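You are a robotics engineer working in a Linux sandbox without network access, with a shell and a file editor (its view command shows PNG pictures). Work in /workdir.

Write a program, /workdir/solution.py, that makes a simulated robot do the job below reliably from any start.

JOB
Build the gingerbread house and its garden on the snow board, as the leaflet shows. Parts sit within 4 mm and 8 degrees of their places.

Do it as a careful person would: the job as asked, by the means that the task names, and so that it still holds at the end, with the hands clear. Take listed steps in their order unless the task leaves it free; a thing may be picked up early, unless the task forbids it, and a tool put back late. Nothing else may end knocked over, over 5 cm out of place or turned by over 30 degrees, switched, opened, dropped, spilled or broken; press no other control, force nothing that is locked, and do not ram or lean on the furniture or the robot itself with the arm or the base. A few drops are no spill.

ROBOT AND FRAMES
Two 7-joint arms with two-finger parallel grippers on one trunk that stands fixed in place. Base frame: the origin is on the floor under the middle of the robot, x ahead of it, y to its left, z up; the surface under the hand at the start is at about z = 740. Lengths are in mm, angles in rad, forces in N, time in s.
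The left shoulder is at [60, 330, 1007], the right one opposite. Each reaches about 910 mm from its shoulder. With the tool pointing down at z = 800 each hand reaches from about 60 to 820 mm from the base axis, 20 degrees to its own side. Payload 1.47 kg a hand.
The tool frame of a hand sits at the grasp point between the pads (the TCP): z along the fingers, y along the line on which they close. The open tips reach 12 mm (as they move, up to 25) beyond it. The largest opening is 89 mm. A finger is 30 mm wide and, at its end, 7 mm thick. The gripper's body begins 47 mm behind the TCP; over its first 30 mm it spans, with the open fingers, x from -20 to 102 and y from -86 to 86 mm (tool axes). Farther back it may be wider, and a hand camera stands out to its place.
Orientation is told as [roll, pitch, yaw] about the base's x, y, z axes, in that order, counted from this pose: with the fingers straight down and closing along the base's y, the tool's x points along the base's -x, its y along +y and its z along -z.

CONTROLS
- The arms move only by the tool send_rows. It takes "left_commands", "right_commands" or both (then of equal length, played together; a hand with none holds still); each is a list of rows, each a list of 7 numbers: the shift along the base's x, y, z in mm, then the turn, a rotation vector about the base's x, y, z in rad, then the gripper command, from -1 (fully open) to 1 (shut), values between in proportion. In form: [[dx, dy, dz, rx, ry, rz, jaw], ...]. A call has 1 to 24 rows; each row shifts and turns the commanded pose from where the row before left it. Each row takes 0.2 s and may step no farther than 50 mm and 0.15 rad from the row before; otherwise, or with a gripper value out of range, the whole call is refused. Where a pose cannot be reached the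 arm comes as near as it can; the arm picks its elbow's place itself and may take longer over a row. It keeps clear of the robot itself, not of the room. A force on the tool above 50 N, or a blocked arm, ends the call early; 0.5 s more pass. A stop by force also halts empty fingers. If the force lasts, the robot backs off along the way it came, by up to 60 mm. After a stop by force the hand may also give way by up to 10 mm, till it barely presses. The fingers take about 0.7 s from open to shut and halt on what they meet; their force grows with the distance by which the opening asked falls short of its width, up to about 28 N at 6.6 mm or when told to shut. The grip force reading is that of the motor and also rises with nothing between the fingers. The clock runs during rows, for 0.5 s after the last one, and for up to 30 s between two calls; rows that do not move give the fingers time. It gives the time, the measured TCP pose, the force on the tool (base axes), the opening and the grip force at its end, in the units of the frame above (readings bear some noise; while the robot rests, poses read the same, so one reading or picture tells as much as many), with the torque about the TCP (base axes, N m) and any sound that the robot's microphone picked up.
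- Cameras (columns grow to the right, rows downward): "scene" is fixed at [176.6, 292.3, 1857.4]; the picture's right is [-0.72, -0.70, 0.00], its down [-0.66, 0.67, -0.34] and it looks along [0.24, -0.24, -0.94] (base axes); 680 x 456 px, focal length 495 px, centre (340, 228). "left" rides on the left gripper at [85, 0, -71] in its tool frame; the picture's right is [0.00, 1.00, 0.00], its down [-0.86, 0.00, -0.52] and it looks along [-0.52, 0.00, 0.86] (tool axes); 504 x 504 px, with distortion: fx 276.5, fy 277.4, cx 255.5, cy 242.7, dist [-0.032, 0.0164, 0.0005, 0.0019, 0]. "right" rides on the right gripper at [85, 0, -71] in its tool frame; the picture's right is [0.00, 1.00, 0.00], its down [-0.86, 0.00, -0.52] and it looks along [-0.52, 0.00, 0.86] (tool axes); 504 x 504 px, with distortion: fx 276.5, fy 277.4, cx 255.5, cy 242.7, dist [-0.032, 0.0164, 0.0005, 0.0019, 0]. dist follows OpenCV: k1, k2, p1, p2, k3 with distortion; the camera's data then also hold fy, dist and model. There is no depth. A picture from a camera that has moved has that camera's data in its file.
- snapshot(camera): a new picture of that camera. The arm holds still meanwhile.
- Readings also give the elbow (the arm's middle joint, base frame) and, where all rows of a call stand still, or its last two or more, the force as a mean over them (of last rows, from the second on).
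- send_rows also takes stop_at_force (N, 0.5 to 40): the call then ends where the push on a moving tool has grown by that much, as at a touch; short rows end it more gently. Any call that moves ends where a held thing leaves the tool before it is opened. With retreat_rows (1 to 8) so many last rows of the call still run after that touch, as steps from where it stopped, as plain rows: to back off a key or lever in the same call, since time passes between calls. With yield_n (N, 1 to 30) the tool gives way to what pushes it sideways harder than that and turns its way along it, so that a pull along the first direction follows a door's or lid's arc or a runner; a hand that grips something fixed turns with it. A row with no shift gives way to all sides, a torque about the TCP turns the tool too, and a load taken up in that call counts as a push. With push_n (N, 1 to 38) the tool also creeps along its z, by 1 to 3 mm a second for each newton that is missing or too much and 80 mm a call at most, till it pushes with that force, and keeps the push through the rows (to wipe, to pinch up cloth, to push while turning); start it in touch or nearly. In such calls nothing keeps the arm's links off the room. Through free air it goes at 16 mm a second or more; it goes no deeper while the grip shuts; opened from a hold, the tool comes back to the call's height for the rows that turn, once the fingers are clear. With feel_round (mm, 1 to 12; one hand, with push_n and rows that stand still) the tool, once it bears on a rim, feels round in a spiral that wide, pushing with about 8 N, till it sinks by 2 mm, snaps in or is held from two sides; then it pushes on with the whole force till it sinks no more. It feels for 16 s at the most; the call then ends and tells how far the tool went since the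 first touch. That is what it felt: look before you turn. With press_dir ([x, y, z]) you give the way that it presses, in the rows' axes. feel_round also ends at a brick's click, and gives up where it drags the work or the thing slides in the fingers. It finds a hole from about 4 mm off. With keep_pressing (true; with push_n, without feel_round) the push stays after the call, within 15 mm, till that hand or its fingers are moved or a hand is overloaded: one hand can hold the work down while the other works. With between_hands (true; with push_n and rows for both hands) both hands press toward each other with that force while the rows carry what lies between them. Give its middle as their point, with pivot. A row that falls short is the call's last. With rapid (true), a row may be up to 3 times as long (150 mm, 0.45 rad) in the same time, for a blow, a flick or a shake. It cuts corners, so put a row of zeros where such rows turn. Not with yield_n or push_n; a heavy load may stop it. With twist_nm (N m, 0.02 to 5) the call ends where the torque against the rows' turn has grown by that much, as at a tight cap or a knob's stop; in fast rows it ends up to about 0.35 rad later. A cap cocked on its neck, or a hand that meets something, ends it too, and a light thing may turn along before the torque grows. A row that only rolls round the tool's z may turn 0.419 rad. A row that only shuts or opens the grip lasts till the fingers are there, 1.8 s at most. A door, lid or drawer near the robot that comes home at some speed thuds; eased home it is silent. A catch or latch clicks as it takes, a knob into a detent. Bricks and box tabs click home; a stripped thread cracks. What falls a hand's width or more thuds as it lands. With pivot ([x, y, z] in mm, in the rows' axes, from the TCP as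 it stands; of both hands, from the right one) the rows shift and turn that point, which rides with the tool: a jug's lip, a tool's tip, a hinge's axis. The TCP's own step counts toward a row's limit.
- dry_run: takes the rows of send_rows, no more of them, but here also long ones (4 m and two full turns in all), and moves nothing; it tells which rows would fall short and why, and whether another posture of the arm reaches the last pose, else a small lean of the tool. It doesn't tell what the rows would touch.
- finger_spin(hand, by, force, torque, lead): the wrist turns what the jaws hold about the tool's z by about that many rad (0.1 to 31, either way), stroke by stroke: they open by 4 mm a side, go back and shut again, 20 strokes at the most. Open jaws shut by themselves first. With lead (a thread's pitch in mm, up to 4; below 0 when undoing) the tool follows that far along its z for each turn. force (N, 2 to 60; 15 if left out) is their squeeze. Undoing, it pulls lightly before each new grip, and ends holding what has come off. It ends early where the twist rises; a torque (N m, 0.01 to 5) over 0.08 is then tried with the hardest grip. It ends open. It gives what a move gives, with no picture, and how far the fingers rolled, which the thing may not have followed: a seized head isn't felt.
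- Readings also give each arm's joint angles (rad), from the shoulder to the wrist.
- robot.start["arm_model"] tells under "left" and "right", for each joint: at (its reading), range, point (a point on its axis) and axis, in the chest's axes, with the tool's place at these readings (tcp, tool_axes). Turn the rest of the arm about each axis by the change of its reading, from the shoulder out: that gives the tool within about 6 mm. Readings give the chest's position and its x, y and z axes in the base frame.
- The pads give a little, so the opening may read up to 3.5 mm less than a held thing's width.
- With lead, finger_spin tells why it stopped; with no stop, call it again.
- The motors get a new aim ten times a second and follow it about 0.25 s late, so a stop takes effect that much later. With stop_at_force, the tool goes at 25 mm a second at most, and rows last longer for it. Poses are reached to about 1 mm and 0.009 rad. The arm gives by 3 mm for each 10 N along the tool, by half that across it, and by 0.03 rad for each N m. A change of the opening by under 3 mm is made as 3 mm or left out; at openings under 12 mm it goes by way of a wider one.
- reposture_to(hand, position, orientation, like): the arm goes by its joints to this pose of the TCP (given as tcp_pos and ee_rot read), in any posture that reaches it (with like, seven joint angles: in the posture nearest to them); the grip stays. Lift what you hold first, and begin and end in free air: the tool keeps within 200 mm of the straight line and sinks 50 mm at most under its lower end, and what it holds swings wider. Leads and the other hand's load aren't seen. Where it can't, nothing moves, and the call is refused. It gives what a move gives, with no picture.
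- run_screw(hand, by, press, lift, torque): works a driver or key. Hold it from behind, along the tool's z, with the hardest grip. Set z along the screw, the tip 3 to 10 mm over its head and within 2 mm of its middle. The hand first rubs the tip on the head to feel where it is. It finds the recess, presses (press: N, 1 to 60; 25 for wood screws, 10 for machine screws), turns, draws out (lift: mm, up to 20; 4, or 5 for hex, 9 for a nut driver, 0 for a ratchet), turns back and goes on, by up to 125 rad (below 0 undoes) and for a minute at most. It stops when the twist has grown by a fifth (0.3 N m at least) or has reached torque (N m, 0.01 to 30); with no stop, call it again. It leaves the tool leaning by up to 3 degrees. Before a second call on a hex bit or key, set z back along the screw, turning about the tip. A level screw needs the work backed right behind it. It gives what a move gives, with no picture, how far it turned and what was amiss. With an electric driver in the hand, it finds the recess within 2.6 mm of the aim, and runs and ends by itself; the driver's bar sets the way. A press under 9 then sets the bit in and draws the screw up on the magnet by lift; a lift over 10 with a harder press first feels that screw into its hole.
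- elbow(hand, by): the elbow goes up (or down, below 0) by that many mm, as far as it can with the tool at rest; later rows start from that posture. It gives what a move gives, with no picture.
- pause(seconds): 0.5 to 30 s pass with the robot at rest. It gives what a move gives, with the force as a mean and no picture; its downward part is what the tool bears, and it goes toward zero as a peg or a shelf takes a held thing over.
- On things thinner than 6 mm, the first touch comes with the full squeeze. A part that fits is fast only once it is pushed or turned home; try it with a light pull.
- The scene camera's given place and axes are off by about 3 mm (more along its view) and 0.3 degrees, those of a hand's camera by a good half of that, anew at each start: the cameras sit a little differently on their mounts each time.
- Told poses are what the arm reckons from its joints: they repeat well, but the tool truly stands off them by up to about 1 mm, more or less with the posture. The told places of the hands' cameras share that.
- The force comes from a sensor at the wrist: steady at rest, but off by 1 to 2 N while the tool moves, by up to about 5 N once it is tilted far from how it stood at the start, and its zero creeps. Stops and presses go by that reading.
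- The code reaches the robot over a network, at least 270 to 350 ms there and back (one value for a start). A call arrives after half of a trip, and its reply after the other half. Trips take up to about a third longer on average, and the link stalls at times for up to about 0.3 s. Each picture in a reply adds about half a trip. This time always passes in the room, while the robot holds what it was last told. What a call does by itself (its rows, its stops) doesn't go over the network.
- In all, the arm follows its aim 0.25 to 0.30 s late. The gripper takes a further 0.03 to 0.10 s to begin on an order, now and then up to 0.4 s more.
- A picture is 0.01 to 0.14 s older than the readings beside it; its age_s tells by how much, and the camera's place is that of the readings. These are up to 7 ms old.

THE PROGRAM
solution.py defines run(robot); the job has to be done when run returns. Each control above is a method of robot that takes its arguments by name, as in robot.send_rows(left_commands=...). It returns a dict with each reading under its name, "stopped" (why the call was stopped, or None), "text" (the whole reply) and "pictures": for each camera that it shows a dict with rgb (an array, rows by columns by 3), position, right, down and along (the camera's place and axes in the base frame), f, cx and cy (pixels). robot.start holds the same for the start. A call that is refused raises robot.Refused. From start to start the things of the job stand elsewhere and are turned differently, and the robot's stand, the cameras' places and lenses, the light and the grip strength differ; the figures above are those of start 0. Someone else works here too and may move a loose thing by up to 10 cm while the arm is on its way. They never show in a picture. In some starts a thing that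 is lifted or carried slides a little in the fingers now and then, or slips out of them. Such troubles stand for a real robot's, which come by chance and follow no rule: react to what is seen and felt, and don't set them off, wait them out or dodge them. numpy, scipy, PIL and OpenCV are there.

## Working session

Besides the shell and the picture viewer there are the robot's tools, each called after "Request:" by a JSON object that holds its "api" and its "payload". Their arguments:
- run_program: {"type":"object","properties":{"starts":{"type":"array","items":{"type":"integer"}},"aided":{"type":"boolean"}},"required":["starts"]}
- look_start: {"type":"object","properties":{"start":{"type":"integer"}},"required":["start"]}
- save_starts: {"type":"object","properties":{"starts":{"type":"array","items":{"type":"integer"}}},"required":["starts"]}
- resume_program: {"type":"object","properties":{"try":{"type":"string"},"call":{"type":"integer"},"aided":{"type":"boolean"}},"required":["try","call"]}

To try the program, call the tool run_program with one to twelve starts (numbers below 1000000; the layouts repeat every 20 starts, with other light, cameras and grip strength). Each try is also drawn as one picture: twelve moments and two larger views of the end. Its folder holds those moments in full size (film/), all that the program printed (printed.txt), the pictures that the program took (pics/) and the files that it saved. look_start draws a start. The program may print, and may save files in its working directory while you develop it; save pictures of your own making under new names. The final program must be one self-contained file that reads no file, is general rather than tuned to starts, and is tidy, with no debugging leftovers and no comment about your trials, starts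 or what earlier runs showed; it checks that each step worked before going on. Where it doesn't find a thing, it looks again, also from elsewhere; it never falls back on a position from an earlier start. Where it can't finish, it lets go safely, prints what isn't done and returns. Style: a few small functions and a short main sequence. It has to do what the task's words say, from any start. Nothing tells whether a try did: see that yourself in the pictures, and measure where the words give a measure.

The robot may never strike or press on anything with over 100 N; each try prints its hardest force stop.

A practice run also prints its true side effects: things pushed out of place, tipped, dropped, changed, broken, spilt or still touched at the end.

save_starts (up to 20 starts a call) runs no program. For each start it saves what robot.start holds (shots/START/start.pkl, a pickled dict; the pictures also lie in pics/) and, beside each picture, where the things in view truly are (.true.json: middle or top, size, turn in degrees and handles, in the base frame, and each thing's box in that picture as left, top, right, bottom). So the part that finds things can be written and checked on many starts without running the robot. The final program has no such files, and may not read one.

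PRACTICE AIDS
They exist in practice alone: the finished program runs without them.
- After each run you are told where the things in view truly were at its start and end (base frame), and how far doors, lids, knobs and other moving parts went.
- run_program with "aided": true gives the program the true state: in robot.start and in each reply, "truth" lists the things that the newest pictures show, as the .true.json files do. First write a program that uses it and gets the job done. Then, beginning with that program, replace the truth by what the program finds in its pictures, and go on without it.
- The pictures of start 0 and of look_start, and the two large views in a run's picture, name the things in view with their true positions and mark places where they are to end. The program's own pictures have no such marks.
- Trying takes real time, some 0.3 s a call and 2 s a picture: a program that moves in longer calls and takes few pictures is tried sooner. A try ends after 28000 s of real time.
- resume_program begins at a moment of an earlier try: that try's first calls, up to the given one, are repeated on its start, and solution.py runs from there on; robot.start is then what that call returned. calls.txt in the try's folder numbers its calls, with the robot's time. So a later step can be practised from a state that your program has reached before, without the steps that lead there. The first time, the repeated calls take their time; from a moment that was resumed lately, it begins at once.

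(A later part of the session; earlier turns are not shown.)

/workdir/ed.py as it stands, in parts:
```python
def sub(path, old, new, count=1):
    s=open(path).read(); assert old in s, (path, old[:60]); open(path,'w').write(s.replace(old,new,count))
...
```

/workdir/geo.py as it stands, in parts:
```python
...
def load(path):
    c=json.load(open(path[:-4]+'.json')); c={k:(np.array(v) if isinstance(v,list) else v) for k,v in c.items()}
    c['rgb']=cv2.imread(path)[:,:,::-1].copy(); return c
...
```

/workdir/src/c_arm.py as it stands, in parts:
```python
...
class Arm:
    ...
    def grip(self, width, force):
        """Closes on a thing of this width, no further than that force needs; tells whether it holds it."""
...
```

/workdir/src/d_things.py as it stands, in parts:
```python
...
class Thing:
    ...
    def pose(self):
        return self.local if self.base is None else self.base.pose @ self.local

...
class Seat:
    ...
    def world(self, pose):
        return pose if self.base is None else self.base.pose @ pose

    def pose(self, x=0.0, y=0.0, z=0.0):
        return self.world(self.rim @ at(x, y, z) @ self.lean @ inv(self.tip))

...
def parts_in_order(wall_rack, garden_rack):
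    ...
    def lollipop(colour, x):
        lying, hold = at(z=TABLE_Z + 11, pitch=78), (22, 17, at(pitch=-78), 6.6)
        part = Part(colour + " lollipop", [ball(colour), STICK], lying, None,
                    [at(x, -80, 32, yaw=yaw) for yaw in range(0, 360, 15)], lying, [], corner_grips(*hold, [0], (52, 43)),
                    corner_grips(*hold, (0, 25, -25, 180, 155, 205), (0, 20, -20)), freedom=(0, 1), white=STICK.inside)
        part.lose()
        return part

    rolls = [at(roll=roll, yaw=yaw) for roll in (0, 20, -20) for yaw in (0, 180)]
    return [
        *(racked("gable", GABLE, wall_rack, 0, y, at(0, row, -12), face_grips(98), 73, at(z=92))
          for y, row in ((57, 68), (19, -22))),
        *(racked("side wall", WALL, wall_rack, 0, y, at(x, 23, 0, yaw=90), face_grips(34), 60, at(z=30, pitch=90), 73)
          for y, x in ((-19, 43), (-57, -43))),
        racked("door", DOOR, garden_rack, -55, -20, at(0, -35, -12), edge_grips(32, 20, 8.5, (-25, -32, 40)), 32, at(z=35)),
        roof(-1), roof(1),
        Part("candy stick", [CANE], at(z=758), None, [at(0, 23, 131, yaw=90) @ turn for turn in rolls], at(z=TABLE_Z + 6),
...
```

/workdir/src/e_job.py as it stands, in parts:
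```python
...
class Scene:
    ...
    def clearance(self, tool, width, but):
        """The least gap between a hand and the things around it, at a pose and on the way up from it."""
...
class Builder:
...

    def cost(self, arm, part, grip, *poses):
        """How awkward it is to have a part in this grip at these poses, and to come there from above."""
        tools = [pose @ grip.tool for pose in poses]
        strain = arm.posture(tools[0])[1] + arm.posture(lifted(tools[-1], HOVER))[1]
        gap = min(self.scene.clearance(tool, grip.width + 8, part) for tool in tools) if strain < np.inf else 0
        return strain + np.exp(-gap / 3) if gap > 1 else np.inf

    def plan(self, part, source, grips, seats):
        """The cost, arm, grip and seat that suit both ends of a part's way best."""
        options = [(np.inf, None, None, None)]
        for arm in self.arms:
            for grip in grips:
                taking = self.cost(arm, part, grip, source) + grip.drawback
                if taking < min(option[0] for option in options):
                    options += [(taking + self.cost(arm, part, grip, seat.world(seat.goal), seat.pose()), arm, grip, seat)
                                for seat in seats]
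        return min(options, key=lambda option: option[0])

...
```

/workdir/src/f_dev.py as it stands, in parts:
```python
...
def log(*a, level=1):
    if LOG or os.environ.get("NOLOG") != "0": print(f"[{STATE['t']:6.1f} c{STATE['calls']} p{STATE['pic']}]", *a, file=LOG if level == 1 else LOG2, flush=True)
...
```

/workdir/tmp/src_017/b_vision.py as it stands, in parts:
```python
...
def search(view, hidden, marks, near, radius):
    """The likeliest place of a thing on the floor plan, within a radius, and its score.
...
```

```bash
cd /workdir; sed -n 270,530p src/e_job.py; cat src/f_dev.py; cat dev.py ed.py make.py
```

```text
    def approach(self, part, grips, seats):
        """Brings a hand over a part, till the part is seen where the hand expects it."""
        for _ in range(4):
            cost, arm, grip, seat = self.plan(part, part.pose, grips, seats)
            if arm is None:
                raise Failure("no grip reaches both its place and its goal")
            log(f"  plan {part.name}: {arm.side} cost {cost:.2f} grip {grips.index(grip)} goal {vec(seat.goal)}")  # DEV
            self.use(arm)
            arm.set_width(grip.opening)
            arm.travel(lifted(part.pose @ grip.tool, HOVER))
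            view = self.locate(arm, part.base or part)
            if view:
                if part.base and not self.scene.confirm(view, part, IN_SLOT, 0.35, [at(roll=lean) for lean in (0, -6, 6)]):
                    part.lose()
                    raise Failure("it is not in its place")
                return arm, grip, seat
        raise Failure("it does not stay in place")

    def pick(self, arm, part, grip):
        tool = part.pose @ grip.tool
        arm.feel(lifted(tool, 45), step=10, force=5)
        if arm.feel(lifted(tool, 3), force=3):
            raise Failure("the fingers met something on the way down")
        arm.move(tool)
        if not arm.grip(grip.width, grip.force):
            raise Failure("the fingers missed it")
        if part.solids[0] is CANE:
            self.scene.things.append(Thing("candy stick's rest", [CANE], part.pose))
            self.scene.things[-1].found = True
        part.base, part.local, part.grip = arm, inv(grip.tool), grip
        arm.move(lifted(arm.pose, 16), step=4)
        arm_drop(part)  # DEV

    def press(self, arm, part, pose, **options):
        """Moves a held part toward a pose, till it bears with a force that its grip can take."""
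        options = {"step": part.grip.force / 9, "force": 1 + part.grip.force / 4.5} | options
        arm.feel(pose @ inv(part.local), **options)
        if not arm.holds:
            raise Failure("it slipped out of the fingers")

    def touch(self, arm, part, seat, aim, depth):
        """Lowers a part gently till it stands, and gives its offset.  A stop above the rim is tried again."""
        for _ in range(3):
            before = seat.offset(part.pose)[2]
            self.press(arm, part, seat.pose(*aim, -depth), step=0.45, force=1.5, yield_n=1.2)
            offset = seat.offset(part.pose)
            log(f"   touch {aim} at {offset.round(1)} F {arm.force()}")  # DEV
            if offset[2] < 1 or before - offset[2] < 0.7:
                break
        return offset

    def back_off(self, arm, part, seat, height):
        arm.move(seat.shifted(arm.pose, 0, 0, height - seat.offset(part.pose)[2]), step=5)

    def hover(self, arm, part, seat):
        """Carries a part over its seat; tells whether the seat's base is seen there."""
        arm.travel(lifted(seat.pose() @ inv(part.local), HOVER))
        view = self.locate(arm, seat.base)
        log(f"   hand {part.name} pinch {arm.pinch} width {arm.width}", error(part))  # DEV
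        if view:
            self.scene.check_hold(view, part)
            arm.move(lifted(seat.pose() @ inv(part.local), 35))
        return bool(view)

    def gauge(self, arm, part, seat):
        """Sets a part down beside its hole, to learn where its foot is; tells whether the base has stayed."""
        self.press(arm, part, seat.pose(*seat.beside, 12), step=4, force=2)
        height, view = self.touch(arm, part, seat, seat.beside, 8)[2], arm.look()
        stayed = self.scene.confirm(view, seat.base, CLOSE)
        log(f"   gauge {seat.offset(part.pose).round(1)}", error(part))  # DEV
        part.put(lifted(part.pose, -seat.offset(part.pose)[2]), arm)
        swing = self.scene.check_foot(view, part, seat) if part.grip.width > 10 else 0
        if stayed and (height < -6 or swing > 10):
            raise Failure("it hangs askew in the fingers")
        return stayed

    def find_hole(self, arm, part, seat):
        """Dips a part's tip where the hole is likeliest, till it sinks in."""
        for _ in range(8):
            aim = seat.next_aim()
            arm.move(lifted(arm.pose, 3.5), seat.pose(*aim, 2.5) @ inv(part.local), step=4)
            x, y, z = self.touch(arm, part, seat, aim, 5)
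            if z < -2.5:
                return True
            part.put(lifted(part.pose, -np.clip(z, -0.4, 0.4)), arm)
            seat.misses.append((x, y, 0.85))
        return False

    def right_up(self, arm, part, seat):
        """Slides a plate's corner to the end of the slot, and turns the plate upright about it."""
        self.press(arm, part, seat.shifted(part.pose, 7.5 * seat.side, 0, 0.4), step=0.6, force=2.5)
        log(f"   slide {seat.offset(part.pose).round(1)} F {arm.force()}")  # DEV
        edge = at(*carry(part.pose @ seat.tip, [0, 0, 4]), yaw=heading(seat.base.pose))
        self.press(arm, part, edge @ at(z=-4) @ inv(seat.tip), step=1.2, yield_n=1.2)
        log(f"   upright {vec(inv(seat.world(seat.goal)) @ part.pose)} F {arm.force()}")  # DEV

    def push_home(self, arm, part, seat):
        """Pushes a part down, giving way to what guides it; tells whether it came to its goal."""
        short = seat.offset(part.pose)[2] + seat.depth
        for _ in range(3):
            self.press(arm, part, seat.shifted(part.pose, 0, 0, -short - 5), yield_n=1.2)
            before, short = short, seat.offset(part.pose)[2] + seat.depth
            log(f"   push {vec(inv(seat.world(seat.goal)) @ part.pose)} F {arm.force()}")  # DEV
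            if short < 1.5 or before - short < 1:
                break
        return short < max(4, 0.3 * seat.depth)

    def slot_in(self, arm, part, seat):
        if not (self.gauge(arm, part, seat) and self.find_hole(arm, part, seat)):
            return False
        if seat.side:
            self.right_up(arm, part, seat)
        return self.push_home(arm, part, seat)

    def lower_in(self, arm, part, seat):
        """Lowers a part onto those that guide it, and tries beside that where it stands on a rim."""
        self.press(arm, part, seat.pose(0, 0, 12), step=3, force=2)
        view = arm.look()
        if not self.scene.confirm(view, seat.base, CLOSE):
            return False
        self.scene.check_hold(view, part)
        for _ in range(8):
            aim, height = seat.next_aim(), seat.offset(part.pose)[2]
            self.press(arm, part, seat.pose(*aim, height), step=0.6, force=2)
            if height > 0:
                self.touch(arm, part, seat, aim, 1)
            log(f"   aim {aim} at {seat.offset(part.pose).round(1)}", error(part))  # DEV
            if self.push_home(arm, part, seat):
                return True
            seat.misses.append((*aim, 0.85))
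            self.back_off(arm, part, seat, seat.offset(part.pose)[2] + 3)
        return False

    def release(self, arm, part, base):
        part.put(part.pose, base)
        arm.set_width(arm.width + 9)
        arm.move(arm.pose @ at(z=-30) if part.solids[0] is ROOF else lifted(arm.pose, 30), step=10)
        arm.move(lifted(arm.pose, 40))

    def set_down(self, arm, part, seat):
        """Lays a held part on the table, or fits it into its seat."""
        if seat.base is None:
            arm.travel(lifted(seat.goal @ inv(part.local), 40))
            self.press(arm, part, lifted(seat.goal, 12), step=4, force=2)
            self.press(arm, part, lifted(seat.goal, -3), step=0.8, force=2)
            return self.release(arm, part, None)
        for _ in range(4):
            if self.hover(arm, part, seat):
                if (self.slot_in if seat.in_hole else self.lower_in)(arm, part, seat):
                    return self.release(arm, part, seat.base)
                self.back_off(arm, part, seat, 14)
                seat.misses = [(x, y, 0.7 * certainty) for x, y, certainty in seat.misses]
        raise Failure("it does not go in")

    def table_seats(self, part):
        return [Seat(part, None, at(*spot, yaw=yaw) @ part.lying)
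                for spot in self.scene.free_spots(part) for yaw in range(0, 360, 45)]

    def put_back(self, arm, part, source):
        """Frees the hand of a part: into the slot that it came from, or else onto a free place of the table."""
        seats = [source] if source.base else self.table_seats(part)
        cost, seat = min(((self.cost(arm, part, part.grip, seat.world(seat.goal)), seat) for seat in seats), key=lambda o: o[0])
        if cost < np.inf:
            self.set_down(arm, part, seat)

    def transfer(self, part, grips, seats):
        """Takes a part to one of the seats."""
        arm, grip, seat = self.approach(part, grips, seats)
        source = Seat(part, part.base, part.local)
        try:
            self.pick(arm, part, grip)
            self.set_down(arm, part, seat)
        except Failure as trouble:
            log("   FAIL transfer", trouble, arm.pinch, arm.width)  # DEV
            grip.drawback += 0.5
            if part.base is arm and arm.holds:
                arm.move(lifted(arm.pose, 15), step=5)
                self.put_back(arm, part, source)
            raise
        return arm, seat

    def turn_round(self, part, seats):
        """Lays a part anew at a free place, so that a leaning hand can take it."""
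        places = self.table_seats(part)
        costs = [self.plan(part, place.goal, part.low_grips or part.grips, seats[::1 + len(seats) // 12])[0] for place in places]
        self.transfer(part, part.turning_grips, [place for place, cost in zip(places, costs) if cost < min(costs) + 1])

    def check(self, arm, part, seat):
        """Looks whether a part has stayed where it was put."""
        view, part.local = arm.look(), seat.goal
        self.scene.confirm(view, seat.base, CLOSE)
        if not self.scene.confirm(view, part, ON_BOARD, 0.3):
            part.lose()

    def advance(self, part):
        """Takes the next step toward having a part at its goal."""
        if not (part.base or part).found:
            return self.survey() if part.base else self.recover(part)
        lies = part.base is None and abs(part.pose[2, :3] @ part.lying[2, :3]) > 0.5
        grips = part.low_grips if lies and part.low_grips else part.grips
        seats = [Seat(part, self.scene.board, goal) for goal in (part.stands if lies and part.stands else part.goals)]
        if lies and self.plan(part, part.pose, grips, seats)[0] > 4:
            return self.turn_round(part, seats)
        arm, seat = self.transfer(part, grips, seats)
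        self.check(arm, part, seat)

    def build(self, part):
        """Builds a part in, beginning anew after a mishap; tells whether it is at its goal."""
        for _ in range(8):
            log(f"== {part.name}")  # DEV
            try:
                self.advance(part)
            except Failure as trouble:
                print(f"Trouble with the {part.name}: {trouble}")
                log("   FAIL", trouble, error(part))  # DEV
                self.let_go()
            if self.scene.is_built(part):
                return True
        return False

    def let_go(self):
        """Sets down what a hand still holds, right where it is, and takes the hands up."""
        for arm in self.arms:
            with suppress(Failure):
                for part in self.scene.parts:
                    if part.base is arm:
                        part.lose()
                        if arm.holds:
                            arm.feel(lifted(arm.pose, TABLE_Z - arm.pose[2, 3]), step=3)
            with suppress(Failure):
                if arm.pose[2, 3] < 1000:
                    arm.set_width(arm.width + 9)
                    arm.feel(lifted(arm.pose, 70), force=10)


def run(robot):
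    robot = Logged(robot)  # DEV
    builder = Builder(robot)
    builder.survey()
    roofs = [p for p in builder.scene.parts if p.solids[0] is ROOF]
    if (roofs[0].middle[1] > roofs[1].middle[1]) != (builder.scene.board.pose[1, 0] < 0):
        roofs[0].goals, roofs[1].goals = roofs[1].goals, roofs[0].goals
    for index, part in enumerate(builder.scene.parts):
        if not wanted(builder, index): continue  # DEV
        if not builder.build(part):
            print("Not built in:", ", ".join(p.name for p in builder.scene.parts[index:]))
            if give_up(builder, part): continue  # DEV
            break
    for arm in builder.arms:
        with suppress(Failure):
            arm.park()
    finish(robot, builder)  # DEV


# DEV-BEGIN
import os, pickle, warnings
warnings.simplefilter("ignore")
np.set_printoptions(precision=2, suppress=True, linewidth=200)
STATE = {"t": 0.0, "pic": 0, "calls": 0, "truth": {}, "records": []}
LOG = open("log.txt", "w") if os.environ.get("NOLOG") is None else None
LOG2 = open("log2.txt", "w") if LOG else None
def log(*a, level=1):
    if LOG or os.environ.get("NOLOG") != "0": print(f"[{STATE['t']:6.1f} c{STATE['calls']} p{STATE['pic']}]", *a, file=LOG if level == 1 else LOG2, flush=True)
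def vec(p):
    return np.r_[p[:3, 3], Rotation.from_matrix(p[:3, :3]).as_euler("xyz", degrees=True)].round(1)
class Logged:
    def __init__(s, robot): s.robot, s.start, s.Refused = robot, robot.start, robot.Refused
    def __getattr__(s, name):
        def call(**kw):
            STATE["calls"] += 1
            if name == "send_rows" and STATE.get("drop") is not None:
                key = [k for k in kw if k.endswith("commands")][0]; rows = kw[key]; n = min(STATE["drop"], len(rows) - 1); STATE["drop"] = None
                wide = float(np.interp(STATE["dropw"] + 12, JAW_WIDTHS, JAW_COMMANDS))
                getattr(s.robot, name)(**{key: rows[:n - 1] + [[*r[:6], wide] for r in rows[n - 1:n + 2]]})
                r = s.robot.send_rows(**{key: [[0, 0, 0, 0, 0, 0, rows[0][6]]] * 3}); r["stopped"] = f"test drop in row {n} of {len(rows)}"
            else: r = getattr(s.robot, name)(**kw)
            STATE["t"] = r.get("t", STATE["t"])
            if name == "snapshot":
                STATE["pic"] += 1
                if r.get("truth"): STATE["truth"] = r["truth"]
            if r["stopped"] and "as much as was asked" not in r["stopped"]: log("   STOP", name, r["stopped"])
            extra = [l for l in r["text"].split("\n") if l and not l.startswith(("t:", "left_", "right_", "chest", "stopped", "every row", "left joints allow", "right joints allow"))]
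            if extra and name not in ("snapshot", "dry_run"): log("   TEXT", [e[:200] for e in extra])
            return r
        return call
def truth(robot): return [(t["name"], t["centre"], t["yaw"], t["tilt"]) for t in STATE["truth"]]
def dots(view):
    out = [np.zeros((0, 3), np.float32)]
    for colour, uv, n in fit.outlines:
        o, c = edge_offsets(view, colour, uv, n, 2)
        out.append(np.c_[uv, c & (np.abs(o) < 1)].astype(np.float32))
    return np.vstack(out)
BOARDS = {0: (415.0, 99.0), 1: (426.0, -66.0), 2: (407.0, 52.0), 3: (506.0, -10.0), 4: (467.0, 92.0), 5: (483.0, 38.0), 6: (510.0, -63.0), 7: (431.0, 6.0), 8: (449.0, 100.0), 9: (525.0, -2.0), 10: (453.0, 2.0), 11: (377.0, 68.0), 12: (424.0, 61.0), 13: (471.0, 8.0), 14: (516.0, 88.0), 15: (479.0, 57.0), 16: (385.0, 15.0), 17: (464.0, 63.0), 18: (555.0, 96.0), 19: (396.0, 40.0)}
CONFIG = {3: dict(only=[0,1,2,3], drop=[0,2]), 7: dict(only=[4,8,9,12], drop=[4,8,12]), 14: dict(only=[0,1,5,6,7], drop=[5,7]), 2: dict(only=[8,10,13,14,15], drop=[10,14])}
def config(builder):
    if "cfg" not in STATE:
        b = builder.scene.board.pose[:2, 3]; key = min(BOARDS, key=lambda k: np.hypot(*(b - BOARDS[k])))
        STATE["cfg"], STATE["parts"] = CONFIG.get(key, {}), builder.scene.parts; STATE["rng"] = np.random.default_rng(int(b[0] * 1000)); log("layout", key, STATE["cfg"])
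    return STATE["cfg"]
def wanted(builder, index): return index in config(builder).get("only", range(16))
def give_up(builder, part):
    log("GIVE UP", part.name)
    if not part.found: builder.scene.things.remove(part)
    return bool(config(builder))
def arm_drop(part):
    index = STATE["parts"].index(part)
    if index in STATE["cfg"].get("drop", []):
        STATE["cfg"]["drop"].remove(index); STATE["drop"] = int(STATE["rng"].choice([4, 5, 6, 7, 8, 9, 11, 13, 16, 20])); STATE["dropw"] = part.grip.width
def dump_find(scene, views, thing, near, radius):
    if not LOG: return
    STATE.setdefault("finds", []).append(dict(index=scene.things.index(thing), near=near, radius=radius, truth=STATE["truth"],
        things=[(t.name, t.pose, scene.things.index(t.base) if isinstance(t.base, Thing) else None, t.found, t.sway) for t in scene.things],
        views=[(v.pic, v.gains, v.pose, v.width, v.hand[1]) for v in views]))
    pickle.dump(STATE["finds"], open("finds.pkl", "wb"))
def record(view, thing, pose, uv=None):
    STATE["records"].append(dict(pic=STATE["pic"], name=thing.name, prior=thing.pose, pose=pose, view=view.pose, tool=view.hand[1], dots=dots(view) if uv is None else np.c_[uv, np.ones(len(uv))], foot=uv is not None))
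    if LOG: pickle.dump(STATE["records"], open("records.pkl", "wb"))
TRUE_NAME = {"gable": "gable wall", "door": "chocolate door panel", "fence": "biscuit fence", "lower tree": "lower tree piece", "upper tree": "upper tree piece"}
def error(part, pose=None):
    pose = part.pose if pose is None else pose
    name = TRUE_NAME.get(part.name, TRUE_NAME.get(part.name.split()[-1], part.name))
    pts = np.vstack([s.points for s in part.solids]); mid = carry(pose, (pts.min(0) + pts.max(0)) / 2)
    ts = [t for t in STATE["truth"] if t["name"] == name]
    if not ts: return "true: -"
    t = min(ts, key=lambda t: np.linalg.norm(t["centre"] - mid))
    return f"true: {(pose[:3, :3].T @ (t['centre'] - mid)).round(1)} yaw {(t['yaw'] - heading(pose) + 90) % 180 - 90:.0f} tilt {t['tilt']}/{np.degrees(np.arccos(pose[2, 2])):.0f}"
def finish(robot, builder):
    robot.snapshot(camera="scene")
    log("END", truth(robot))
    pickle.dump(STATE["truth"], open("end.pkl", "wb"))
    print(" \n" * 1200)
# DEV-END
import glob,json,os,pickle,sys,time
os.environ['NOLOG']='1'
import numpy as np, cv2
exec(compile(''.join(open(f).read() for f in sorted(glob.glob('/workdir/src/*.py'))),'/workdir/solution.py','exec'))
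from geo import load,save
def tile(ims,cols,out='/workdir/tmp/a.png'):
    ims=list(ims)
    while len(ims)%cols: ims.append(ims[0]*0)
    save(out,np.vstack([np.hstack(ims[i:i+cols]) for i in range(0,len(ims),cols)]))
class Fake:
    def __init__(s,n): s.start=pickle.load(open(f'/workdir/shots/{n%20}/start.pkl','rb'))
def layout(n):
    th={}
    for c in ['scene','left','right']:
        for t in json.load(open(f'/workdir/shots/{n%20}/pics/000_{c}.true.json'))['things']: th[(t['name'],tuple(t['centre']))]=t
    by={}
    for (k,c),t in sorted(th.items()): by.setdefault(k,[]).append(t)
    return by
def true_scene(n,scene):
    L=layout(n); b=L['snow board'][0]; scene.board.local=at(*b['centre'][:2],760,yaw=b['yaw'])
    def rack(name,names,local):
        ts=[t for k in names for t in L.get(k,[])]
        t=ts[0]; c=np.mean([t['centre'] for t in ts],0); return at(*c[:2],758,yaw=t['yaw'])@at(*(-np.array(local)))
    scene.things[1].local=rack('w',['gable wall'],(0,38)); scene.things[2].local=rack('g',['chocolate door panel'],(-55,-20))
    for p,t in zip([p for p in scene.parts if p.name=='roof panel'],L['roof panel']): p.local=at(*t['centre'][:2],740,yaw=t['yaw'])
    for p in scene.parts:
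        if 'lolli' in p.name:
            t=L[p.name][0]; p.local=at(*t['centre'][:2],751,yaw=t['yaw']-90)@at(x=16,pitch=78)
        if p.name=='candy stick': p.local=at(b['centre'][0]+175,b['centre'][1]+70,758,yaw=71+n*40)
    scene.things[3].local=at(b['centre'][0]+290,b['centre'][1]-200,740,yaw=-90)
    K=json.load(open('/workdir/known.json')).get(str(n%20))
    if K: scene.things[3].local=at(*K['leaflet']); scene.parts[7].local=at(*K['candy stick'])
    for t in scene.things: t.found=True
PAL=dict(blue=(60,110,220),white=(255,255,255),ginger=(150,70,10),wood=(230,180,100),green=(0,190,0),red=(255,0,0),yellow=(255,255,0),pink=(255,120,220))
def classes(v):
    im=sum(v.maps[k][...,None]*np.array(c) for k,c in PAL.items())+(v.maps['neutral']-v.maps['white'])[...,None]*90
    return im.clip(0,255).astype(np.uint8)[::-1,::-1]
def pics(d): return sorted((f for f in glob.glob(d+'/pics/*.png') if not f.split('/')[-1].startswith('000')),key=lambda f:int(f.split('/')[-1].split('_')[0]))
MOUNT=at(85,0,-71,-31.15,0,90)
def survey_views(d):
    out=[]
    for s in pickle.load(open(d+'/survey.pkl','rb')):
        p=load(pics(d)[s['pic']-1]); g=white_balance(p['rgb']); m,sh=camera_mount(View(p,g,s['tool']@MOUNT),s['tool']); v=View(p,g,s['tool']@m); v.hand=hand_solid(89),s['tool']; v.share=sh; v.pic=p; out.append(v)
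    return out
def up(im): return np.ascontiguousarray(im.astype(np.uint8)[::-1,::-1])
def sub(path, old, new, count=1):
    s=open(path).read(); assert old in s, (path, old[:60]); open(path,'w').write(s.replace(old,new,count))
def cut(path, a, b, new):
    s=open(path).read(); i=s.index(a); j=s.index(b,i) if b else len(s); open(path,'w').write(s[:i]+new+s[j:])
A,B,C,D,E,F='src/a_geometry.py','src/b_vision.py','src/c_arm.py','src/d_things.py','src/e_job.py','src/f_dev.py'
import glob,re,sys
s=''.join(open(f).read() for f in sorted(glob.glob('/workdir/src/*.py')))
if 'final' in sys.argv:
    s=re.sub(r'\n*# DEV-BEGIN.*?# DEV-END\n','\n',s,flags=re.S)
    s=''.join(l for l in s.splitlines(True) if '# DEV' not in l)
open('/workdir/solution.py','w').write(s); compile(s,'solution.py','exec'); print(s.count('\n'),'lines')
```

```bash
cd /workdir; cat known.json | head -c 1500; echo; cat t4.py t20.py t19.py; ls runs | tail -15; grep -H "found leaflet\|found candy" runs/021_*/log.txt | cut -c1-170
```

```text
{"5": {"leaflet": [731.7, -137.4, 739.7, -0.1, -0.2, -96.8], "candy stick": [640.1, 135.2, 758.1, -0.0, -0.0, -73.5]}, "4": {"leaflet": [753.6, -78.4, 739.8, -0.0, 0.0, -98.3], "candy stick": [650.8, 81.9, 757.9, 0.0, 0.0, -74.0]}, "8": {"leaflet": [767.9, -34.8, 740.8, -0.0, -0.1, -101.8], "candy stick": [626.2, 217.8, 758.1, 0.0, 0.0, -75.9]}, "0": {"leaflet": [702.4, -103.8, 741.0, 0.1, 0.0, -91.7], "candy stick": [589.4, 169.1, 758.0, -0.0, 0.0, -108.9]}, "1": {"leaflet": [752.5, -184.7, 739.8, -0.1, -0.1, -85.1], "candy stick": [611.8, -93.6, 758.0, 0.0, 0.0, -68.2]}, "2": {"leaflet": [693.23, -154.75, 739.73, -0.06, -0.1, -101.34], "candy stick": [584.48, 77.81, 757.9, -0.0, 0.01, -84.08]}, "3": {"leaflet": [805.4, -174.5, 739.9, -0.1, -0.1, -78.8], "candy stick": [703.2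, 73.7, 758.0, -0.0, 0.0, -60.7]}, "6": {"leaflet": [728.2, -208.1, 739.9, -0.0, -0.1, -90.0], "candy stick": [674.7, -61.0, 758.0, -0.0, -0.0, -79.9]}, "9": {"leaflet": [845.73, -118.84, 739.89, -0.06, -0.07, -84.88], "candy stick": [724.04, 43.67, 758.01, -0.0, -0.0, -58.56]}, "11": {"leaflet": [695.8, -24.3, 740.3, -0.0, -0.0, -93.0], "candy stick": [591.6, -0.3, 758.0, 0.0, 0.0, -69.0]}, "14": {"leaflet": [760.79, 24.88, 740.3, -0.09, 0.04, -92.75], "candy stick": [685.4, 177.23, 757.92, -0.0, 0.0, -75.59]}, "17": {"leaflet": [819.5, -30.2, 740.9, -0.0, 0.0, -95.6], "candy stick": [678.1, 135.1, 758.0, -0.0, 0.0, -67.7]}, "18": {"leaflet": [867.21, -60.92, 741.42, 0.03, -0.0, -78.89], "candy stick": 
from dev import *
for n in map(int,sys.argv[1:]) if len(sys.argv)>1 else range(20):
    B=Builder(Fake(n)); t=time.time()
    try: true_scene(n,B.scene)
    except Exception as e: print(n,'layout incomplete',repr(e)); continue
    roofs=[p for p in B.scene.parts if p.solids[0] is ROOF]
    if (roofs[0].middle[1] > roofs[1].middle[1]) != (B.scene.board.pose[1, 0] < 0): roofs[0].goals, roofs[1].goals = roofs[1].goals, roofs[0].goals
    out=[]; board=B.scene.board.pose
    for p in B.scene.parts:
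        seats=[Seat(p,B.scene.board,g) for g in p.goals]
        G=p.grips or p.low_grips; c,arm,grip,goal=B.plan(p,p.pose,G,seats)
        if arm: out.append(f'{arm.side[0].upper()}{G.index(grip)}:{c:.1f}'+(f'(tilt {np.degrees(np.arccos(-(goal.goal@grip.tool)[2,2])):.0f})' if p.name=='candy stick' else ''))
        else: out.append('FAIL-'+p.name); goal=seats[0]
        if STICK in p.solids and c>4:
            t1=time.time(); places = B.table_seats(p)
            costs = [B.plan(p, place.goal, p.low_grips, seats[::1 + len(seats) // 12])[0] for place in places]
            goals = [place for place, cost in zip(places, costs) if cost < min(costs) + 1]
            c2,a2,g2,s2=B.plan(p,p.pose,p.turning_grips,goals)
            out.append(f'(turn {min(costs):.1f} n{len(goals)} {c2:.1f} {s2 and s2.goal[:2,3]} {time.time()-t1:.0f}s)')
        p.put(board@goal.goal,B.scene.board)
    print(n,vec(B.scene.board.pose)[[0,1,5]],' '.join(out),round(time.time()-t),flush=True)
from dev import *
n,idx=int(sys.argv[1]),int(sys.argv[2])
B=Builder(Fake(n)); true_scene(n,B.scene); board=B.scene.board.pose
for p in B.scene.parts[:idx]: p.put(board@p.goals[0],B.scene.board)
p=B.scene.parts[idx]; print(p.name,vec(p.pose),vec(board@p.goals[0]))
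for arm in B.arms:
  for gi,grip in enumerate(p.grips or p.low_grips):
    out=[]
    for pose in [p.pose]+[board@g for g in p.goals[:2]]:
        tool=pose@grip.tool; j,s=arm.posture(tool); j2,s2=arm.posture(lifted(tool,HOVER))
        out.append(f'{s:.1f}/{s2:.1f} J4 {j[3]:.2f}/{j2[3]:.2f} gap {B.scene.clearance(tool,grip.width+8,p):.0f}')
    print(arm.side,gi,' | '.join(out))
# false positives: search for an extra part when all are known
from dev import *
import dev
scores=[]
def lg(*a,level=1):
    if a[0].startswith('   found'): scores.append(a[0])
dev.log=lg
for n in map(int,sys.argv[1:]):
    vs=survey_views(f'runs/012_start{n}'); sc=Scene(); t=time.process_time()
    for th in sc.things:
        if not th.found: sc.find(vs,th,(520,0),650)
    print(n,scores[-2:])
    extra=parts_in_order(*sc.things[1:3]); out=[]
    for i in (0,2,4,5,7,8,10,12,14,15):
        p=extra[i]; p.lose(); sc.things.append(p); sc.find(vs,p,(520,0),650); sc.things.pop()
        w=scores[-1].replace('[',' ').replace(']',' ').split(); out.append(f'{p.name[:6]} {w[-1]} ({float(w[-7]):.0f},{float(w[-6]):.0f},{float(w[-5]):.0f})')
    print(n,' | '.join(out),f'{time.process_time()-t:.0f}s',flush=True)
020_start108
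020_start111
020_start117
021_start102
021_start103
021_start107
021_start109
021_start110
021_start112
021_start113
021_start114
021_start115
021_start116
021_start118
021_start119
runs/021_start102/log.txt:[  22.7 c14 p2]    found leaflet [ 693.7 -154.2  740.1   -0.1   -0.1 -101.3] 0.44 
runs/021_start102/log.txt:[  22.7 c14 p2]    found candy stick [585.3  78.2 757.9  -0.   -0.   95.7] 0.41 true: -
runs/021_start103/log.txt:[  23.3 c14 p2]    found leaflet [ 805.8 -174.1  740.    -0.1   -0.1  -78.9] 0.43 
runs/021_start103/log.txt:[  23.3 c14 p2]    found candy stick [702.9  74.1 758.    0.   -0.  119.1] 0.42 true: -
runs/021_start107/log.txt:[  24.7 c14 p2]    found leaflet [ 646.9 -131.   740.    -0.1    0.   -90.7] 0.41 
runs/021_start107/log.txt:[  24.7 c14 p2]    found candy stick [604.    6.  758.   -0.    0.   89.4] 0.46 true: -
runs/021_start109/log.txt:[  22.3 c14 p2]    found leaflet [ 847.1 -119.   740.    -0.1   -0.1  -84.9] 0.35 
runs/021_start109/log.txt:[  22.3 c14 p2]    found candy stick [727.1  40.3 758.1   0.    0.  121. ] 0.31 true: -
runs/021_start110/log.txt:[  23.5 c14 p2]    found leaflet [ 747.1 -150.9  740.1   -0.    -0.   -79.5] 0.46 
runs/021_start110/log.txt:[  23.5 c14 p2]    found candy stick [649.6 -38.1 758.    0.   -0.   73.7] 0.41 true: -
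runs/021_start112/log.txt:[  23.1 c14 p2]    found leaflet [ 692.5 -161.8  740.1   -0.1   -0.1  -84.2] 0.41 
runs/021_start112/log.txt:[  23.1 c14 p2]    found candy stick [572.   22.4 757.9  -0.   -0.   94.9] 0.49 true: -
runs/021_start113/log.txt:[  22.5 c14 p2]    found leaflet [ 742.4 -142.6  740.2   -0.    -0.1  -72.9] 0.52 
runs/021_start113/log.txt:[  22.5 c14 p2]    found candy stick [625.5  26.7 758.   -0.   -0.   94.4] 0.45 true: -
runs/021_start114/log.txt:[  21.2 c14 p2]    found leaflet [760.7  25.2 740.6   0.    0.2 -92.5] 0.49 
runs/021_start114/log.txt:[  21.2 c14 p2]    found candy stick [685.1 177.5 757.9  -0.    0.  104.2] 0.38 true: -
runs/021_start115/log.txt:[  22.5 c14 p2]    found leaflet [ 735.8 -108.2  740.1   -0.    -0.1  -96.4] 0.37 
runs/021_start115/log.txt:[  22.5 c14 p2]    found candy stick [647.4  94.1 758.    0.    0.   79. ] 0.44 true: -
runs/021_start116/log.txt:[  22.0 c14 p2]    found leaflet [ 681.9 -148.3  740.1   -0.1   -0.1  -79.6] 0.42 
runs/021_start116/log.txt:[  22.0 c14 p2]    found candy stick [556.3 -40.6 758.   -0.   -0.  108.2] 0.50 true: -
runs/021_start118/log.txt:[  23.0 c14 p2]    found leaflet [867.8 -60.9 740.7   0.   -0.1 -78.8] 0.31 
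runs/021_start118/log.txt:[  23.0 c14 p2]    found candy stick [753.   70.4 758.    0.   -0.   79. ] 0.26 true: -
runs/021_start119/log.txt:[  22.6 c14 p2]    found leaflet [675.7 -62.  740.2  -0.   -0.1 -86.5] 0.48 
runs/021_start119/log.txt:[  22.6 c14 p2]    found candy stick [602.9 104.8 757.9   0.    0.  100.4] 0.42 true: -
```

```bash
cd /workdir; export OMP_NUM_THREADS=1; python3 - <<'E'
import json,re,glob
K=json.load(open('known.json'))
for f in glob.glob('runs/021_*/log.txt'):
    n=str(int(f.split('start')[1][:3])%20); d={}
    for l in open(f):
        m=re.search(r'found (leaflet|candy stick) \[(.*?)\]',l)
        if m and m[1] not in d: d[m[1]]=[float(x) for x in m[2].split()]
    K[n]=d
json.dump(K,open('known.json','w')); print(sorted(map(int,K)))
E
python3 t20.py 13 7; python3 t20.py 16 7; python3 t20.py 12 7
```

```text
[0, 1, 2, 3, 4, 5, 6, 7, 8, 9, 10, 11, 12, 13, 14, 15, 16, 17, 18, 19]
candy stick [625.5  26.7 758.    0.    0.   94.4] [494.    8.8 891.    0.    0.    2. ]
left 0 0.0/0.0 J4 1.42/1.38 gap 3 | 0.1/0.1 J4 1.84/1.71 gap 8 | 0.0/0.0 J4 1.84/1.71 gap 8
left 1 0.0/0.0 J4 1.42/1.38 gap 3 | 0.0/0.0 J4 1.84/1.71 gap 8 | 0.1/0.1 J4 1.84/1.71 gap 8
left 2 inf/inf J4 0.42/0.29 gap 16 | 0.1/0.1 J4 1.52/1.37 gap 1 | 0.1/0.0 J4 2.08/1.98 gap 1
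left 3 0.1/0.1 J4 1.81/1.80 gap 0 | 0.1/0.0 J4 2.08/1.98 gap 1 | 0.1/0.1 J4 1.52/1.37 gap 1
left 4 0.1/0.1 J4 1.81/1.80 gap 0 | 0.3/0.2 J4 2.08/1.98 gap 1 | 0.1/0.1 J4 1.52/1.37 gap 1
left 5 inf/inf J4 0.42/0.29 gap 16 | 0.1/0.1 J4 1.52/1.37 gap 1 | 0.3/0.2 J4 2.08/1.98 gap 1
right 0 0.1/0.1 J4 1.24/1.19 gap 3 | 0.1/0.1 J4 1.79/1.67 gap 8 | 0.0/0.0 J4 1.79/1.66 gap 8
right 1 0.1/0.1 J4 1.24/1.19 gap 3 | 0.0/0.0 J4 1.79/1.66 gap 8 | 0.1/0.1 J4 1.79/1.67 gap 8
right 2 inf/inf J4 0.80/0.80 gap 16 | 0.4/0.3 J4 2.02/1.92 gap 1 | 0.1/0.1 J4 1.48/1.33 gap 1
right 3 0.1/0.1 J4 1.70/1.69 gap 0 | 0.1/0.1 J4 1.48/1.33 gap 1 | 0.4/0.3 J4 2.02/1.92 gap 1
right 4 0.1/0.1 J4 1.70/1.69 gap 0 | 0.1/0.1 J4 1.48/1.33 gap 1 | 0.1/0.0 J4 2.02/1.92 gap 1
right 5 inf/inf J4 0.80/0.80 gap 16 | 0.1/0.0 J4 2.02/1.92 gap 1 | 0.1/0.1 J4 1.48/1.33 gap 1
candy stick [556.3 -40.6 758.    0.    0.  108.2] [407.9  13.4 891.    0.    0.   -4. ]
left 0 0.1/0.1 J4 1.56/1.52 gap 21 | 0.1/0.1 J4 2.13/2.00 gap 8 | 0.1/0.1 J4 2.13/2.00 gap 8
left 1 0.1/0.1 J4 1.56/1.52 gap 18 | 0.1/0.1 J4 2.13/2.00 gap 8 | 0.1/0.1 J4 2.13/2.00 gap 8
left 2 0.1/0.1 J4 1.16/1.10 gap 31 | 0.1/0.1 J4 1.86/1.73 gap 1 | 0.1/0.1 J4 2.33/2.23 gap 1
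left 3 0.6/0.4 J4 1.79/1.77 gap 0 | 0.1/0.1 J4 2.33/2.23 gap 1 | 0.1/0.1 J4 1.86/1.73 gap 1
left 4 0.1/0.1 J4 1.79/1.77 gap 0 | 0.5/0.3 J4 2.33/2.23 gap 1 | 0.1/0.1 J4 1.86/1.73 gap 1
left 5 0.1/0.1 J4 1.16/1.10 gap 31 | 0.1/0.1 J4 1.86/1.73 gap 1 | 0.5/0.3 J4 2.33/2.23 gap 1
right 0 0.0/0.0 J4 1.79/1.76 gap 21 | 0.1/0.1 J4 2.06/1.93 gap 8 | 0.1/0.1 J4 2.06/1.93 gap 8
right 1 0.0/0.0 J4 1.79/1.76 gap 18 | 0.1/0.1 J4 2.06/1.93 gap 8 | 0.1/0.1 J4 2.06/1.93 gap 8
right 2 0.1/0.1 J4 1.23/1.17 gap 31 | 0.2/0.1 J4 2.32/2.22 gap 1 | 0.1/0.1 J4 1.72/1.59 gap 1
right 3 0.3/0.1 J4 2.16/2.16 gap 0 | 0.1/0.1 J4 1.72/1.59 gap 1 | 0.2/0.1 J4 2.32/2.22 gap 1
right 4 0.3/0.1 J4 2.16/2.15 gap 0 | 0.1/0.1 J4 1.72/1.59 gap 1 | 0.1/0.1 J4 2.32/2.22 gap 1
right 5 0.1/0.1 J4 1.23/1.18 gap 31 | 0.1/0.1 J4 2.32/2.22 gap 1 | 0.1/0.1 J4 1.72/1.59 gap 1
candy stick [572.   22.4 757.9   0.    0.   94.9] [447.   59.8 891.    0.    0.   -3. ]
left 0 0.0/0.0 J4 1.68/1.64 gap 0 | 0.1/0.1 J4 2.12/2.00 gap 8 | 0.0/0.0 J4 2.12/2.00 gap 8
left 1 0.0/0.0 J4 1.68/1.64 gap 0 | 0.0/0.0 J4 2.12/2.00 gap 8 | 0.1/0.1 J4 2.12/2.00 gap 8
left 2 0.1/0.1 J4 1.17/1.11 gap 19 | 0.1/0.1 J4 1.89/1.76 gap 1 | 0.1/0.0 J4 2.29/2.19 gap 1
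left 3 0.2/0.1 J4 1.99/1.98 gap 0 | 0.1/0.0 J4 2.29/2.19 gap 1 | 0.1/0.1 J4 1.89/1.76 gap 1
left 4 0.2/0.1 J4 1.99/1.98 gap 0 | 0.9/0.5 J4 2.29/2.19 gap 1 | 0.1/0.1 J4 1.89/1.76 gap 1
left 5 0.1/0.1 J4 1.17/1.11 gap 19 | 0.1/0.1 J4 1.89/1.76 gap 1 | 0.9/0.5 J4 2.29/2.19 gap 1
right 0 0.1/0.0 J4 1.55/1.51 gap 0 | 0.1/0.1 J4 1.80/1.67 gap 8 | 0.1/0.1 J4 1.80/1.67 gap 8
right 1 0.0/0.0 J4 1.55/1.51 gap 0 | 0.1/0.1 J4 1.80/1.67 gap 8 | 0.1/0.1 J4 1.80/1.67 gap 8
right 2 0.5/0.9 J4 0.87/0.77 gap 19 | 0.1/0.1 J4 2.10/2.00 gap 1 | 0.1/0.2 J4 1.40/1.24 gap 1
right 3 0.2/0.1 J4 1.92/1.90 gap 0 | 0.1/0.2 J4 1.40/1.24 gap 1 | 0.1/0.1 J4 2.10/2.00 gap 1
right 4 0.2/0.1 J4 1.92/1.90 gap 0 | 0.1/0.2 J4 1.40/1.24 gap 1 | 0.1/0.1 J4 2.10/2.00 gap 1
right 5 0.5/0.9 J4 0.87/0.77 gap 19 | 0.1/0.1 J4 2.10/2.00 gap 1 | 0.1/0.2 J4 1.40/1.24 gap 1
```

```bash
cd /workdir; export OMP_NUM_THREADS=1; python3 - <<'E'
from ed import *
sub(D,"for roll in (0, 20, -20) for yaw in (0, 180)]","for roll in (0, 10, -10, 20, -20) for yaw in (0, 180)]")
sub(E,'''    def cost(self, arm, part, grip, *poses):
        """How awkward it is to have a part in this grip at these poses, and to come there from above."""''','''    def cost(self, arm, part, grip, width, *poses):
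        """How awkward it is to have a part in this grip at these poses, to open that wide, and to come from above."""''')
sub(E,"self.scene.clearance(tool, grip.width + 8, part) for tool","self.scene.clearance(tool, width, part) for tool")
sub(E,"taking = self.cost(arm, part, grip, source) + grip.drawback","taking = self.cost(arm, part, grip, grip.opening, source) + grip.drawback")
sub(E,'''options += [(taking + self.cost(arm, part, grip, seat.world(seat.goal), seat.pose()), arm, grip, seat)
                                for seat in seats]''','''options += [(taking + self.cost(arm, part, grip, grip.width + 8, seat.world(seat.goal), seat.pose()),
                                 arm, grip, seat) for seat in seats]''')
sub(E,"cost, seat = min(((self.cost(arm, part, part.grip, seat.world(seat.goal)), seat) for seat in seats), key=lambda o: o[0])","cost, seat = min(((self.cost(arm, part, part.grip, part.grip.width + 8, seat.world(seat.goal)), seat) for seat in seats),\n                         key=lambda option: option[0])")
E
(python3 t4.py 0 1 2 3 4 5 6 7 8 9 > tmp/t4a.txt 2>&1 &) ; python3 t4.py 10 11 12 13 14 15 16 17 18 19 > tmp/t4b.txt 2>&1; sleep 20; cat tmp/t4a.txt tmp/t4b.txt
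```

```text
0 [415.  99. -92.] L0:0.4 L0:0.1 L0:0.4 L0:0.3 L3:1.2 L2:0.6 L0:0.5 L0:0.2(tilt 0) L7:0.7 R3:1.0 R0:0.7 R0:0.2 R1:1.0 R1:0.7 FAIL-red lollipop (turn 0.8 n12 0.1 [620. 240.] 9s) R0:1.2 19
1 [426. -66. -84.] L5:0.5 L5:0.2 L5:0.5 L5:0.4 R0:1.5 L0:0.7 R2:0.4 R0:0.2(tilt 0) R5:0.3 R8:0.7 R5:0.2 R5:0.1 R1:0.6 R1:0.9 R0:1.1 FAIL-yellow lollipop (turn 0.9 n11 0.1 [ 640. -160.] 10s) 15
2 [407.  52. -92.] L0:0.4 L0:0.1 L0:0.4 L0:0.4 L3:1.2 L0:1.4 R2:0.7 L0:0.2(tilt 0) R0:0.5 R3:1.0 R0:0.4 R0:0.1 R1:0.7 R1:0.7 L1:1.5 FAIL-yellow lollipop (turn 0.8 n11 0.1 [640. 200.] 11s) 19
3 [506. -10. -83.] L0:0.5 L0:0.1 L0:0.4 L0:0.3 R0:1.4 L0:0.4 R2:0.3 L4:0.5(tilt nan) R5:0.2 R8:0.7 R5:0.2 R5:0.1 R1:0.6 R1:0.8 L0:1.4 R0:0.8 7
4 [467.  92. -84.] L0:0.4 L0:0.1 L0:0.4 L0:0.3 L3:1.0 R2:0.5 L0:0.4 L1:0.2(tilt 0) L7:0.8 R3:0.8 R0:0.6 R0:0.1 R1:0.8 R1:0.7 L0:1.2 L1:1.8 10
5 [483.  38. -90.] L5:0.4 L5:0.1 L5:0.4 L5:0.3 R0:1.2 L0:0.6 R2:0.6 L1:0.4(tilt 0) R5:0.4 R8:0.7 R5:0.3 R5:0.1 R1:0.6 R1:0.6 R0:2.1 R0:1.0 9
6 [510. -63.  82.] L5:0.5 L5:0.1 L5:0.4 L5:0.4 R0:1.1 R2:0.4 L0:0.4 R0:0.3(tilt 0) R5:0.1 FAIL-lower tree R5:0.1 R5:0.1 R1:0.4 R1:0.7 R0:1.7 R0:0.8 7
7 [431.   6. -89.] L5:0.4 L5:0.1 L5:0.4 L5:0.3 R0:1.3 R2:1.0 L0:0.7 L0:0.3(tilt 0) R0:0.4 R8:0.9 R0:0.3 R0:0.1 R1:0.7 R1:0.7 R0:1.5 FAIL-yellow lollipop (turn 0.8 n14 0.1 [ 600. -440.] 11s) 19
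8 [449. 100.  98.] L0:0.4 L0:0.1 L0:0.4 L0:0.3 L3:0.7 L0:0.6 R2:0.5 L1:0.2(tilt 0) R5:0.2 L9:1.0 R5:0.1 R5:1.0 R1:0.5 L3:2.1 R1:1.2 R0:1.7 7
9 [525.  -2. -73.] L7:0.6 L5:0.2 L5:0.4 L5:0.3 R2:1.7 R2:0.3 L0:0.4 R7:0.8(tilt 0) R5:0.2 R3:0.6 R5:0.2 R5:0.1 R1:0.6 R1:2.0 FAIL-red lollipop (turn 1.1 n17 0.1 [ 480. -440.] 12s) FAIL-yellow lollipop (turn 0.9 n19 0.6 [ 460. -380.] 16s) 33
10 [453.   2. -84.] L5:0.4 L5:0.1 L5:0.4 L5:0.3 R0:1.4 R2:0.5 L2:0.8 R1:0.3(tilt 0) R0:0.3 R3:0.7 R0:0.2 R0:0.1 R1:0.6 R1:0.7 L1:4.9 (turn 0.9 n16 0.7 [ 400. -280.] 18s) FAIL-yellow lollipop (turn 1.0 n13 0.4 [420. 240.] 16s) 41
11 [377.  68. 179.] L0:0.5 L0:0.1 L0:0.4 L0:0.3 L3:1.4 L2:0.4 L2:0.7 L1:0.3(tilt 0) R0:0.3 R3:1.2 R0:0.2 R0:0.3 R1:0.8 R1:0.8 L1:2.0 R1:1.9 10
12 [424.  61. -93.] L0:0.4 L0:0.1 L0:0.4 L0:0.3 R0:1.2 R2:1.0 L0:0.7 L2:0.6(tilt nan) R0:0.6 R8:1.0 R0:0.4 R0:0.1 R1:0.8 R1:0.7 R1:2.2 L0:1.7 10
13 [471.   8. -88.] L5:0.4 L5:0.1 L5:0.4 L5:0.3 R0:1.3 R2:0.6 L0:0.6 L2:0.6(tilt nan) R5:0.3 R8:0.8 R5:0.2 R5:0.1 R1:0.6 R1:0.6 L0:1.2 FAIL-yellow lollipop (turn 0.9 n17 0.6 [ 360. -300.] 19s) 26
14 [516.  88. -87.] L0:0.4 L0:0.1 L0:0.3 L0:0.3 L3:1.1 R2:0.4 L0:0.3 L0:0.2(tilt 0) L7:0.7 R8:0.8 R0:1.1 R0:0.1 R1:0.8 R1:0.6 FAIL-red lollipop (turn 0.8 n17 0.5 [ 640. -400.] 11s) FAIL-yellow lollipop (turn 0.8 n19 0.2 [ 640. -400.] 17s) 35
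15 [479.  57. -93.] L5:0.4 L5:0.1 L5:0.4 L5:0.3 R0:1.2 L2:0.6 R2:0.6 L0:0.3(tilt 0) R0:0.6 R3:0.9 R0:0.4 R0:0.1 R1:0.7 R1:0.8 FAIL-red lollipop (turn 0.9 n17 0.4 [ 420. -240.] 17s) R0:1.4 26
16 [385.  15. -94.] L5:0.4 L5:0.2 L5:0.4 L5:0.3 R0:1.2 L0:0.7 R2:0.7 R0:0.3(tilt 0) R5:0.4 R0:0.9 R5:0.3 R5:0.2 R1:0.7 R1:0.7 R0:1.4 L0:2.7 9
17 [464.  63.  95.] L6:1.1 L5:0.2 L0:0.4 L0:0.3 L3:0.9 R0:0.7 L0:0.4 L1:0.2(tilt 0) R5:0.1 R5:1.4 R5:0.1 R5:0.4 R1:0.4 L3:2.5 FAIL-red lollipop (turn 0.9 n2 0.5 [ 460. -340.] 11s) L1:1.3 17
18 [555.  96. -99.] L2:0.6 L0:0.1 L0:0.3 L0:0.2 R3:1.1 R2:0.4 L0:0.2 L8:0.8(tilt 0) L3:0.8 R8:0.8 R2:2.0 R0:0.1 R1:1.2 R5:1.0 FAIL-red lollipop (turn 0.8 n19 0.7 [ 640. -400.] 15s) FAIL-yellow lollipop (turn 0.7 n18 1.4 [ 460. -260.] 14s) 35
19 [396.  40. -80.] L0:0.4 L0:0.1 L0:0.4 L0:0.3 L3:1.2 L0:1.1 R2:0.9 L0:0.2(tilt 0) R0:0.5 R3:0.8 R0:0.3 R0:0.1 R1:0.7 R1:0.7 R0:2.3 R1:1.2 10
```

```bash
cd /workdir; export OMP_NUM_THREADS=1; sed -i 's/clearance(tool,grip.width+8,p)/clearance(tool,grip.opening if pose is poses[0] else grip.width+8,p)/; s/for pose in \[p.pose\]+\[board@g for g in p.goals\[:2\]\]:/poses=[p.pose]+[board@g for g in p.goals[:2]]\n    for pose in poses:/' t20.py; python3 t20.py 6 9; grep -n "found" runs/020_start106/log.txt | head -12
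```

```text
lower tree [ 583.2 -429.4  747.     0.     0.   -80. ] [547.5  45.8 748.    0.    0.   82. ]
left 0 inf/inf J4 0.80/0.80 gap 1 | 0.0/0.0 J4 1.83/1.78 gap 0 | 0.0/0.0 J4 1.84/1.79 gap 21
left 1 inf/inf J4 0.80/0.80 gap 2 | 0.1/0.1 J4 1.62/1.57 gap 0 | 0.0/0.0 J4 1.95/1.92 gap 27
left 2 inf/inf J4 0.80/0.80 gap 2 | 0.0/0.0 J4 1.95/1.92 gap 24 | 0.1/0.1 J4 1.62/1.57 gap 0
left 3 inf/inf J4 0.86/0.80 gap 7 | 0.1/0.1 J4 1.44/1.40 gap 0 | 0.1/0.1 J4 1.96/1.95 gap 28
left 4 inf/inf J4 0.80/0.80 gap 7 | 0.1/0.1 J4 1.96/1.95 gap 28 | 0.1/0.1 J4 1.44/1.40 gap 0
left 5 inf/inf J4 0.80/0.80 gap 1 | 0.0/0.0 J4 1.84/1.79 gap 21 | 0.0/0.0 J4 1.83/1.78 gap 0
left 6 inf/inf J4 0.80/0.80 gap 2 | 0.0/0.0 J4 1.95/1.92 gap 27 | 0.1/0.1 J4 1.62/1.57 gap 0
left 7 inf/inf J4 0.81/0.80 gap 2 | 0.1/0.1 J4 1.62/1.57 gap 0 | 0.0/0.0 J4 1.95/1.92 gap 24
left 8 inf/inf J4 0.80/0.80 gap 7 | 0.1/0.1 J4 1.96/1.95 gap 28 | 0.1/0.1 J4 1.44/1.40 gap 0
left 9 inf/inf J4 0.87/0.80 gap 7 | 0.1/0.1 J4 1.44/1.40 gap 0 | 0.1/0.1 J4 1.96/1.95 gap 28
right 0 0.0/0.0 J4 1.98/1.93 gap 1 | 0.1/0.1 J4 1.57/1.52 gap 0 | 0.1/0.1 J4 1.58/1.52 gap 21
right 1 0.0/0.0 J4 2.07/2.04 gap 2 | 0.1/0.1 J4 1.88/1.85 gap 0 | 0.2/0.3 J4 1.07/0.98 gap 27
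right 2 0.0/0.0 J4 1.79/1.74 gap 2 | 0.2/0.3 J4 1.07/0.98 gap 24 | 0.1/0.1 J4 1.88/1.85 gap 0
right 3 0.1/0.1 J4 2.07/2.06 gap 7 | 0.1/0.1 J4 1.96/1.96 gap 0 | inf/inf J4 0.27/0.68 gap 28
right 4 0.1/0.1 J4 1.64/1.60 gap 7 | inf/inf J4 0.27/0.70 gap 28 | 0.1/0.1 J4 1.97/1.96 gap 0
right 5 0.0/0.0 J4 1.98/1.93 gap 1 | 0.1/0.1 J4 1.58/1.52 gap 21 | 0.1/0.1 J4 1.57/1.52 gap 0
right 6 0.0/0.0 J4 1.79/1.74 gap 2 | 0.2/0.3 J4 1.07/0.98 gap 27 | 0.1/0.1 J4 1.88/1.85 gap 0
right 7 0.0/0.0 J4 2.07/2.04 gap 2 | 0.1/0.1 J4 1.88/1.85 gap 0 | 0.2/0.3 J4 1.07/0.98 gap 24
right 8 0.0/0.0 J4 1.64/1.60 gap 7 | inf/inf J4 0.27/0.68 gap 28 | 0.1/0.1 J4 1.96/1.96 gap 0
right 9 0.1/0.1 J4 2.07/2.06 gap 7 | 0.1/0.1 J4 1.97/1.96 gap 0 | inf/inf J4 0.27/0.70 gap 28
```

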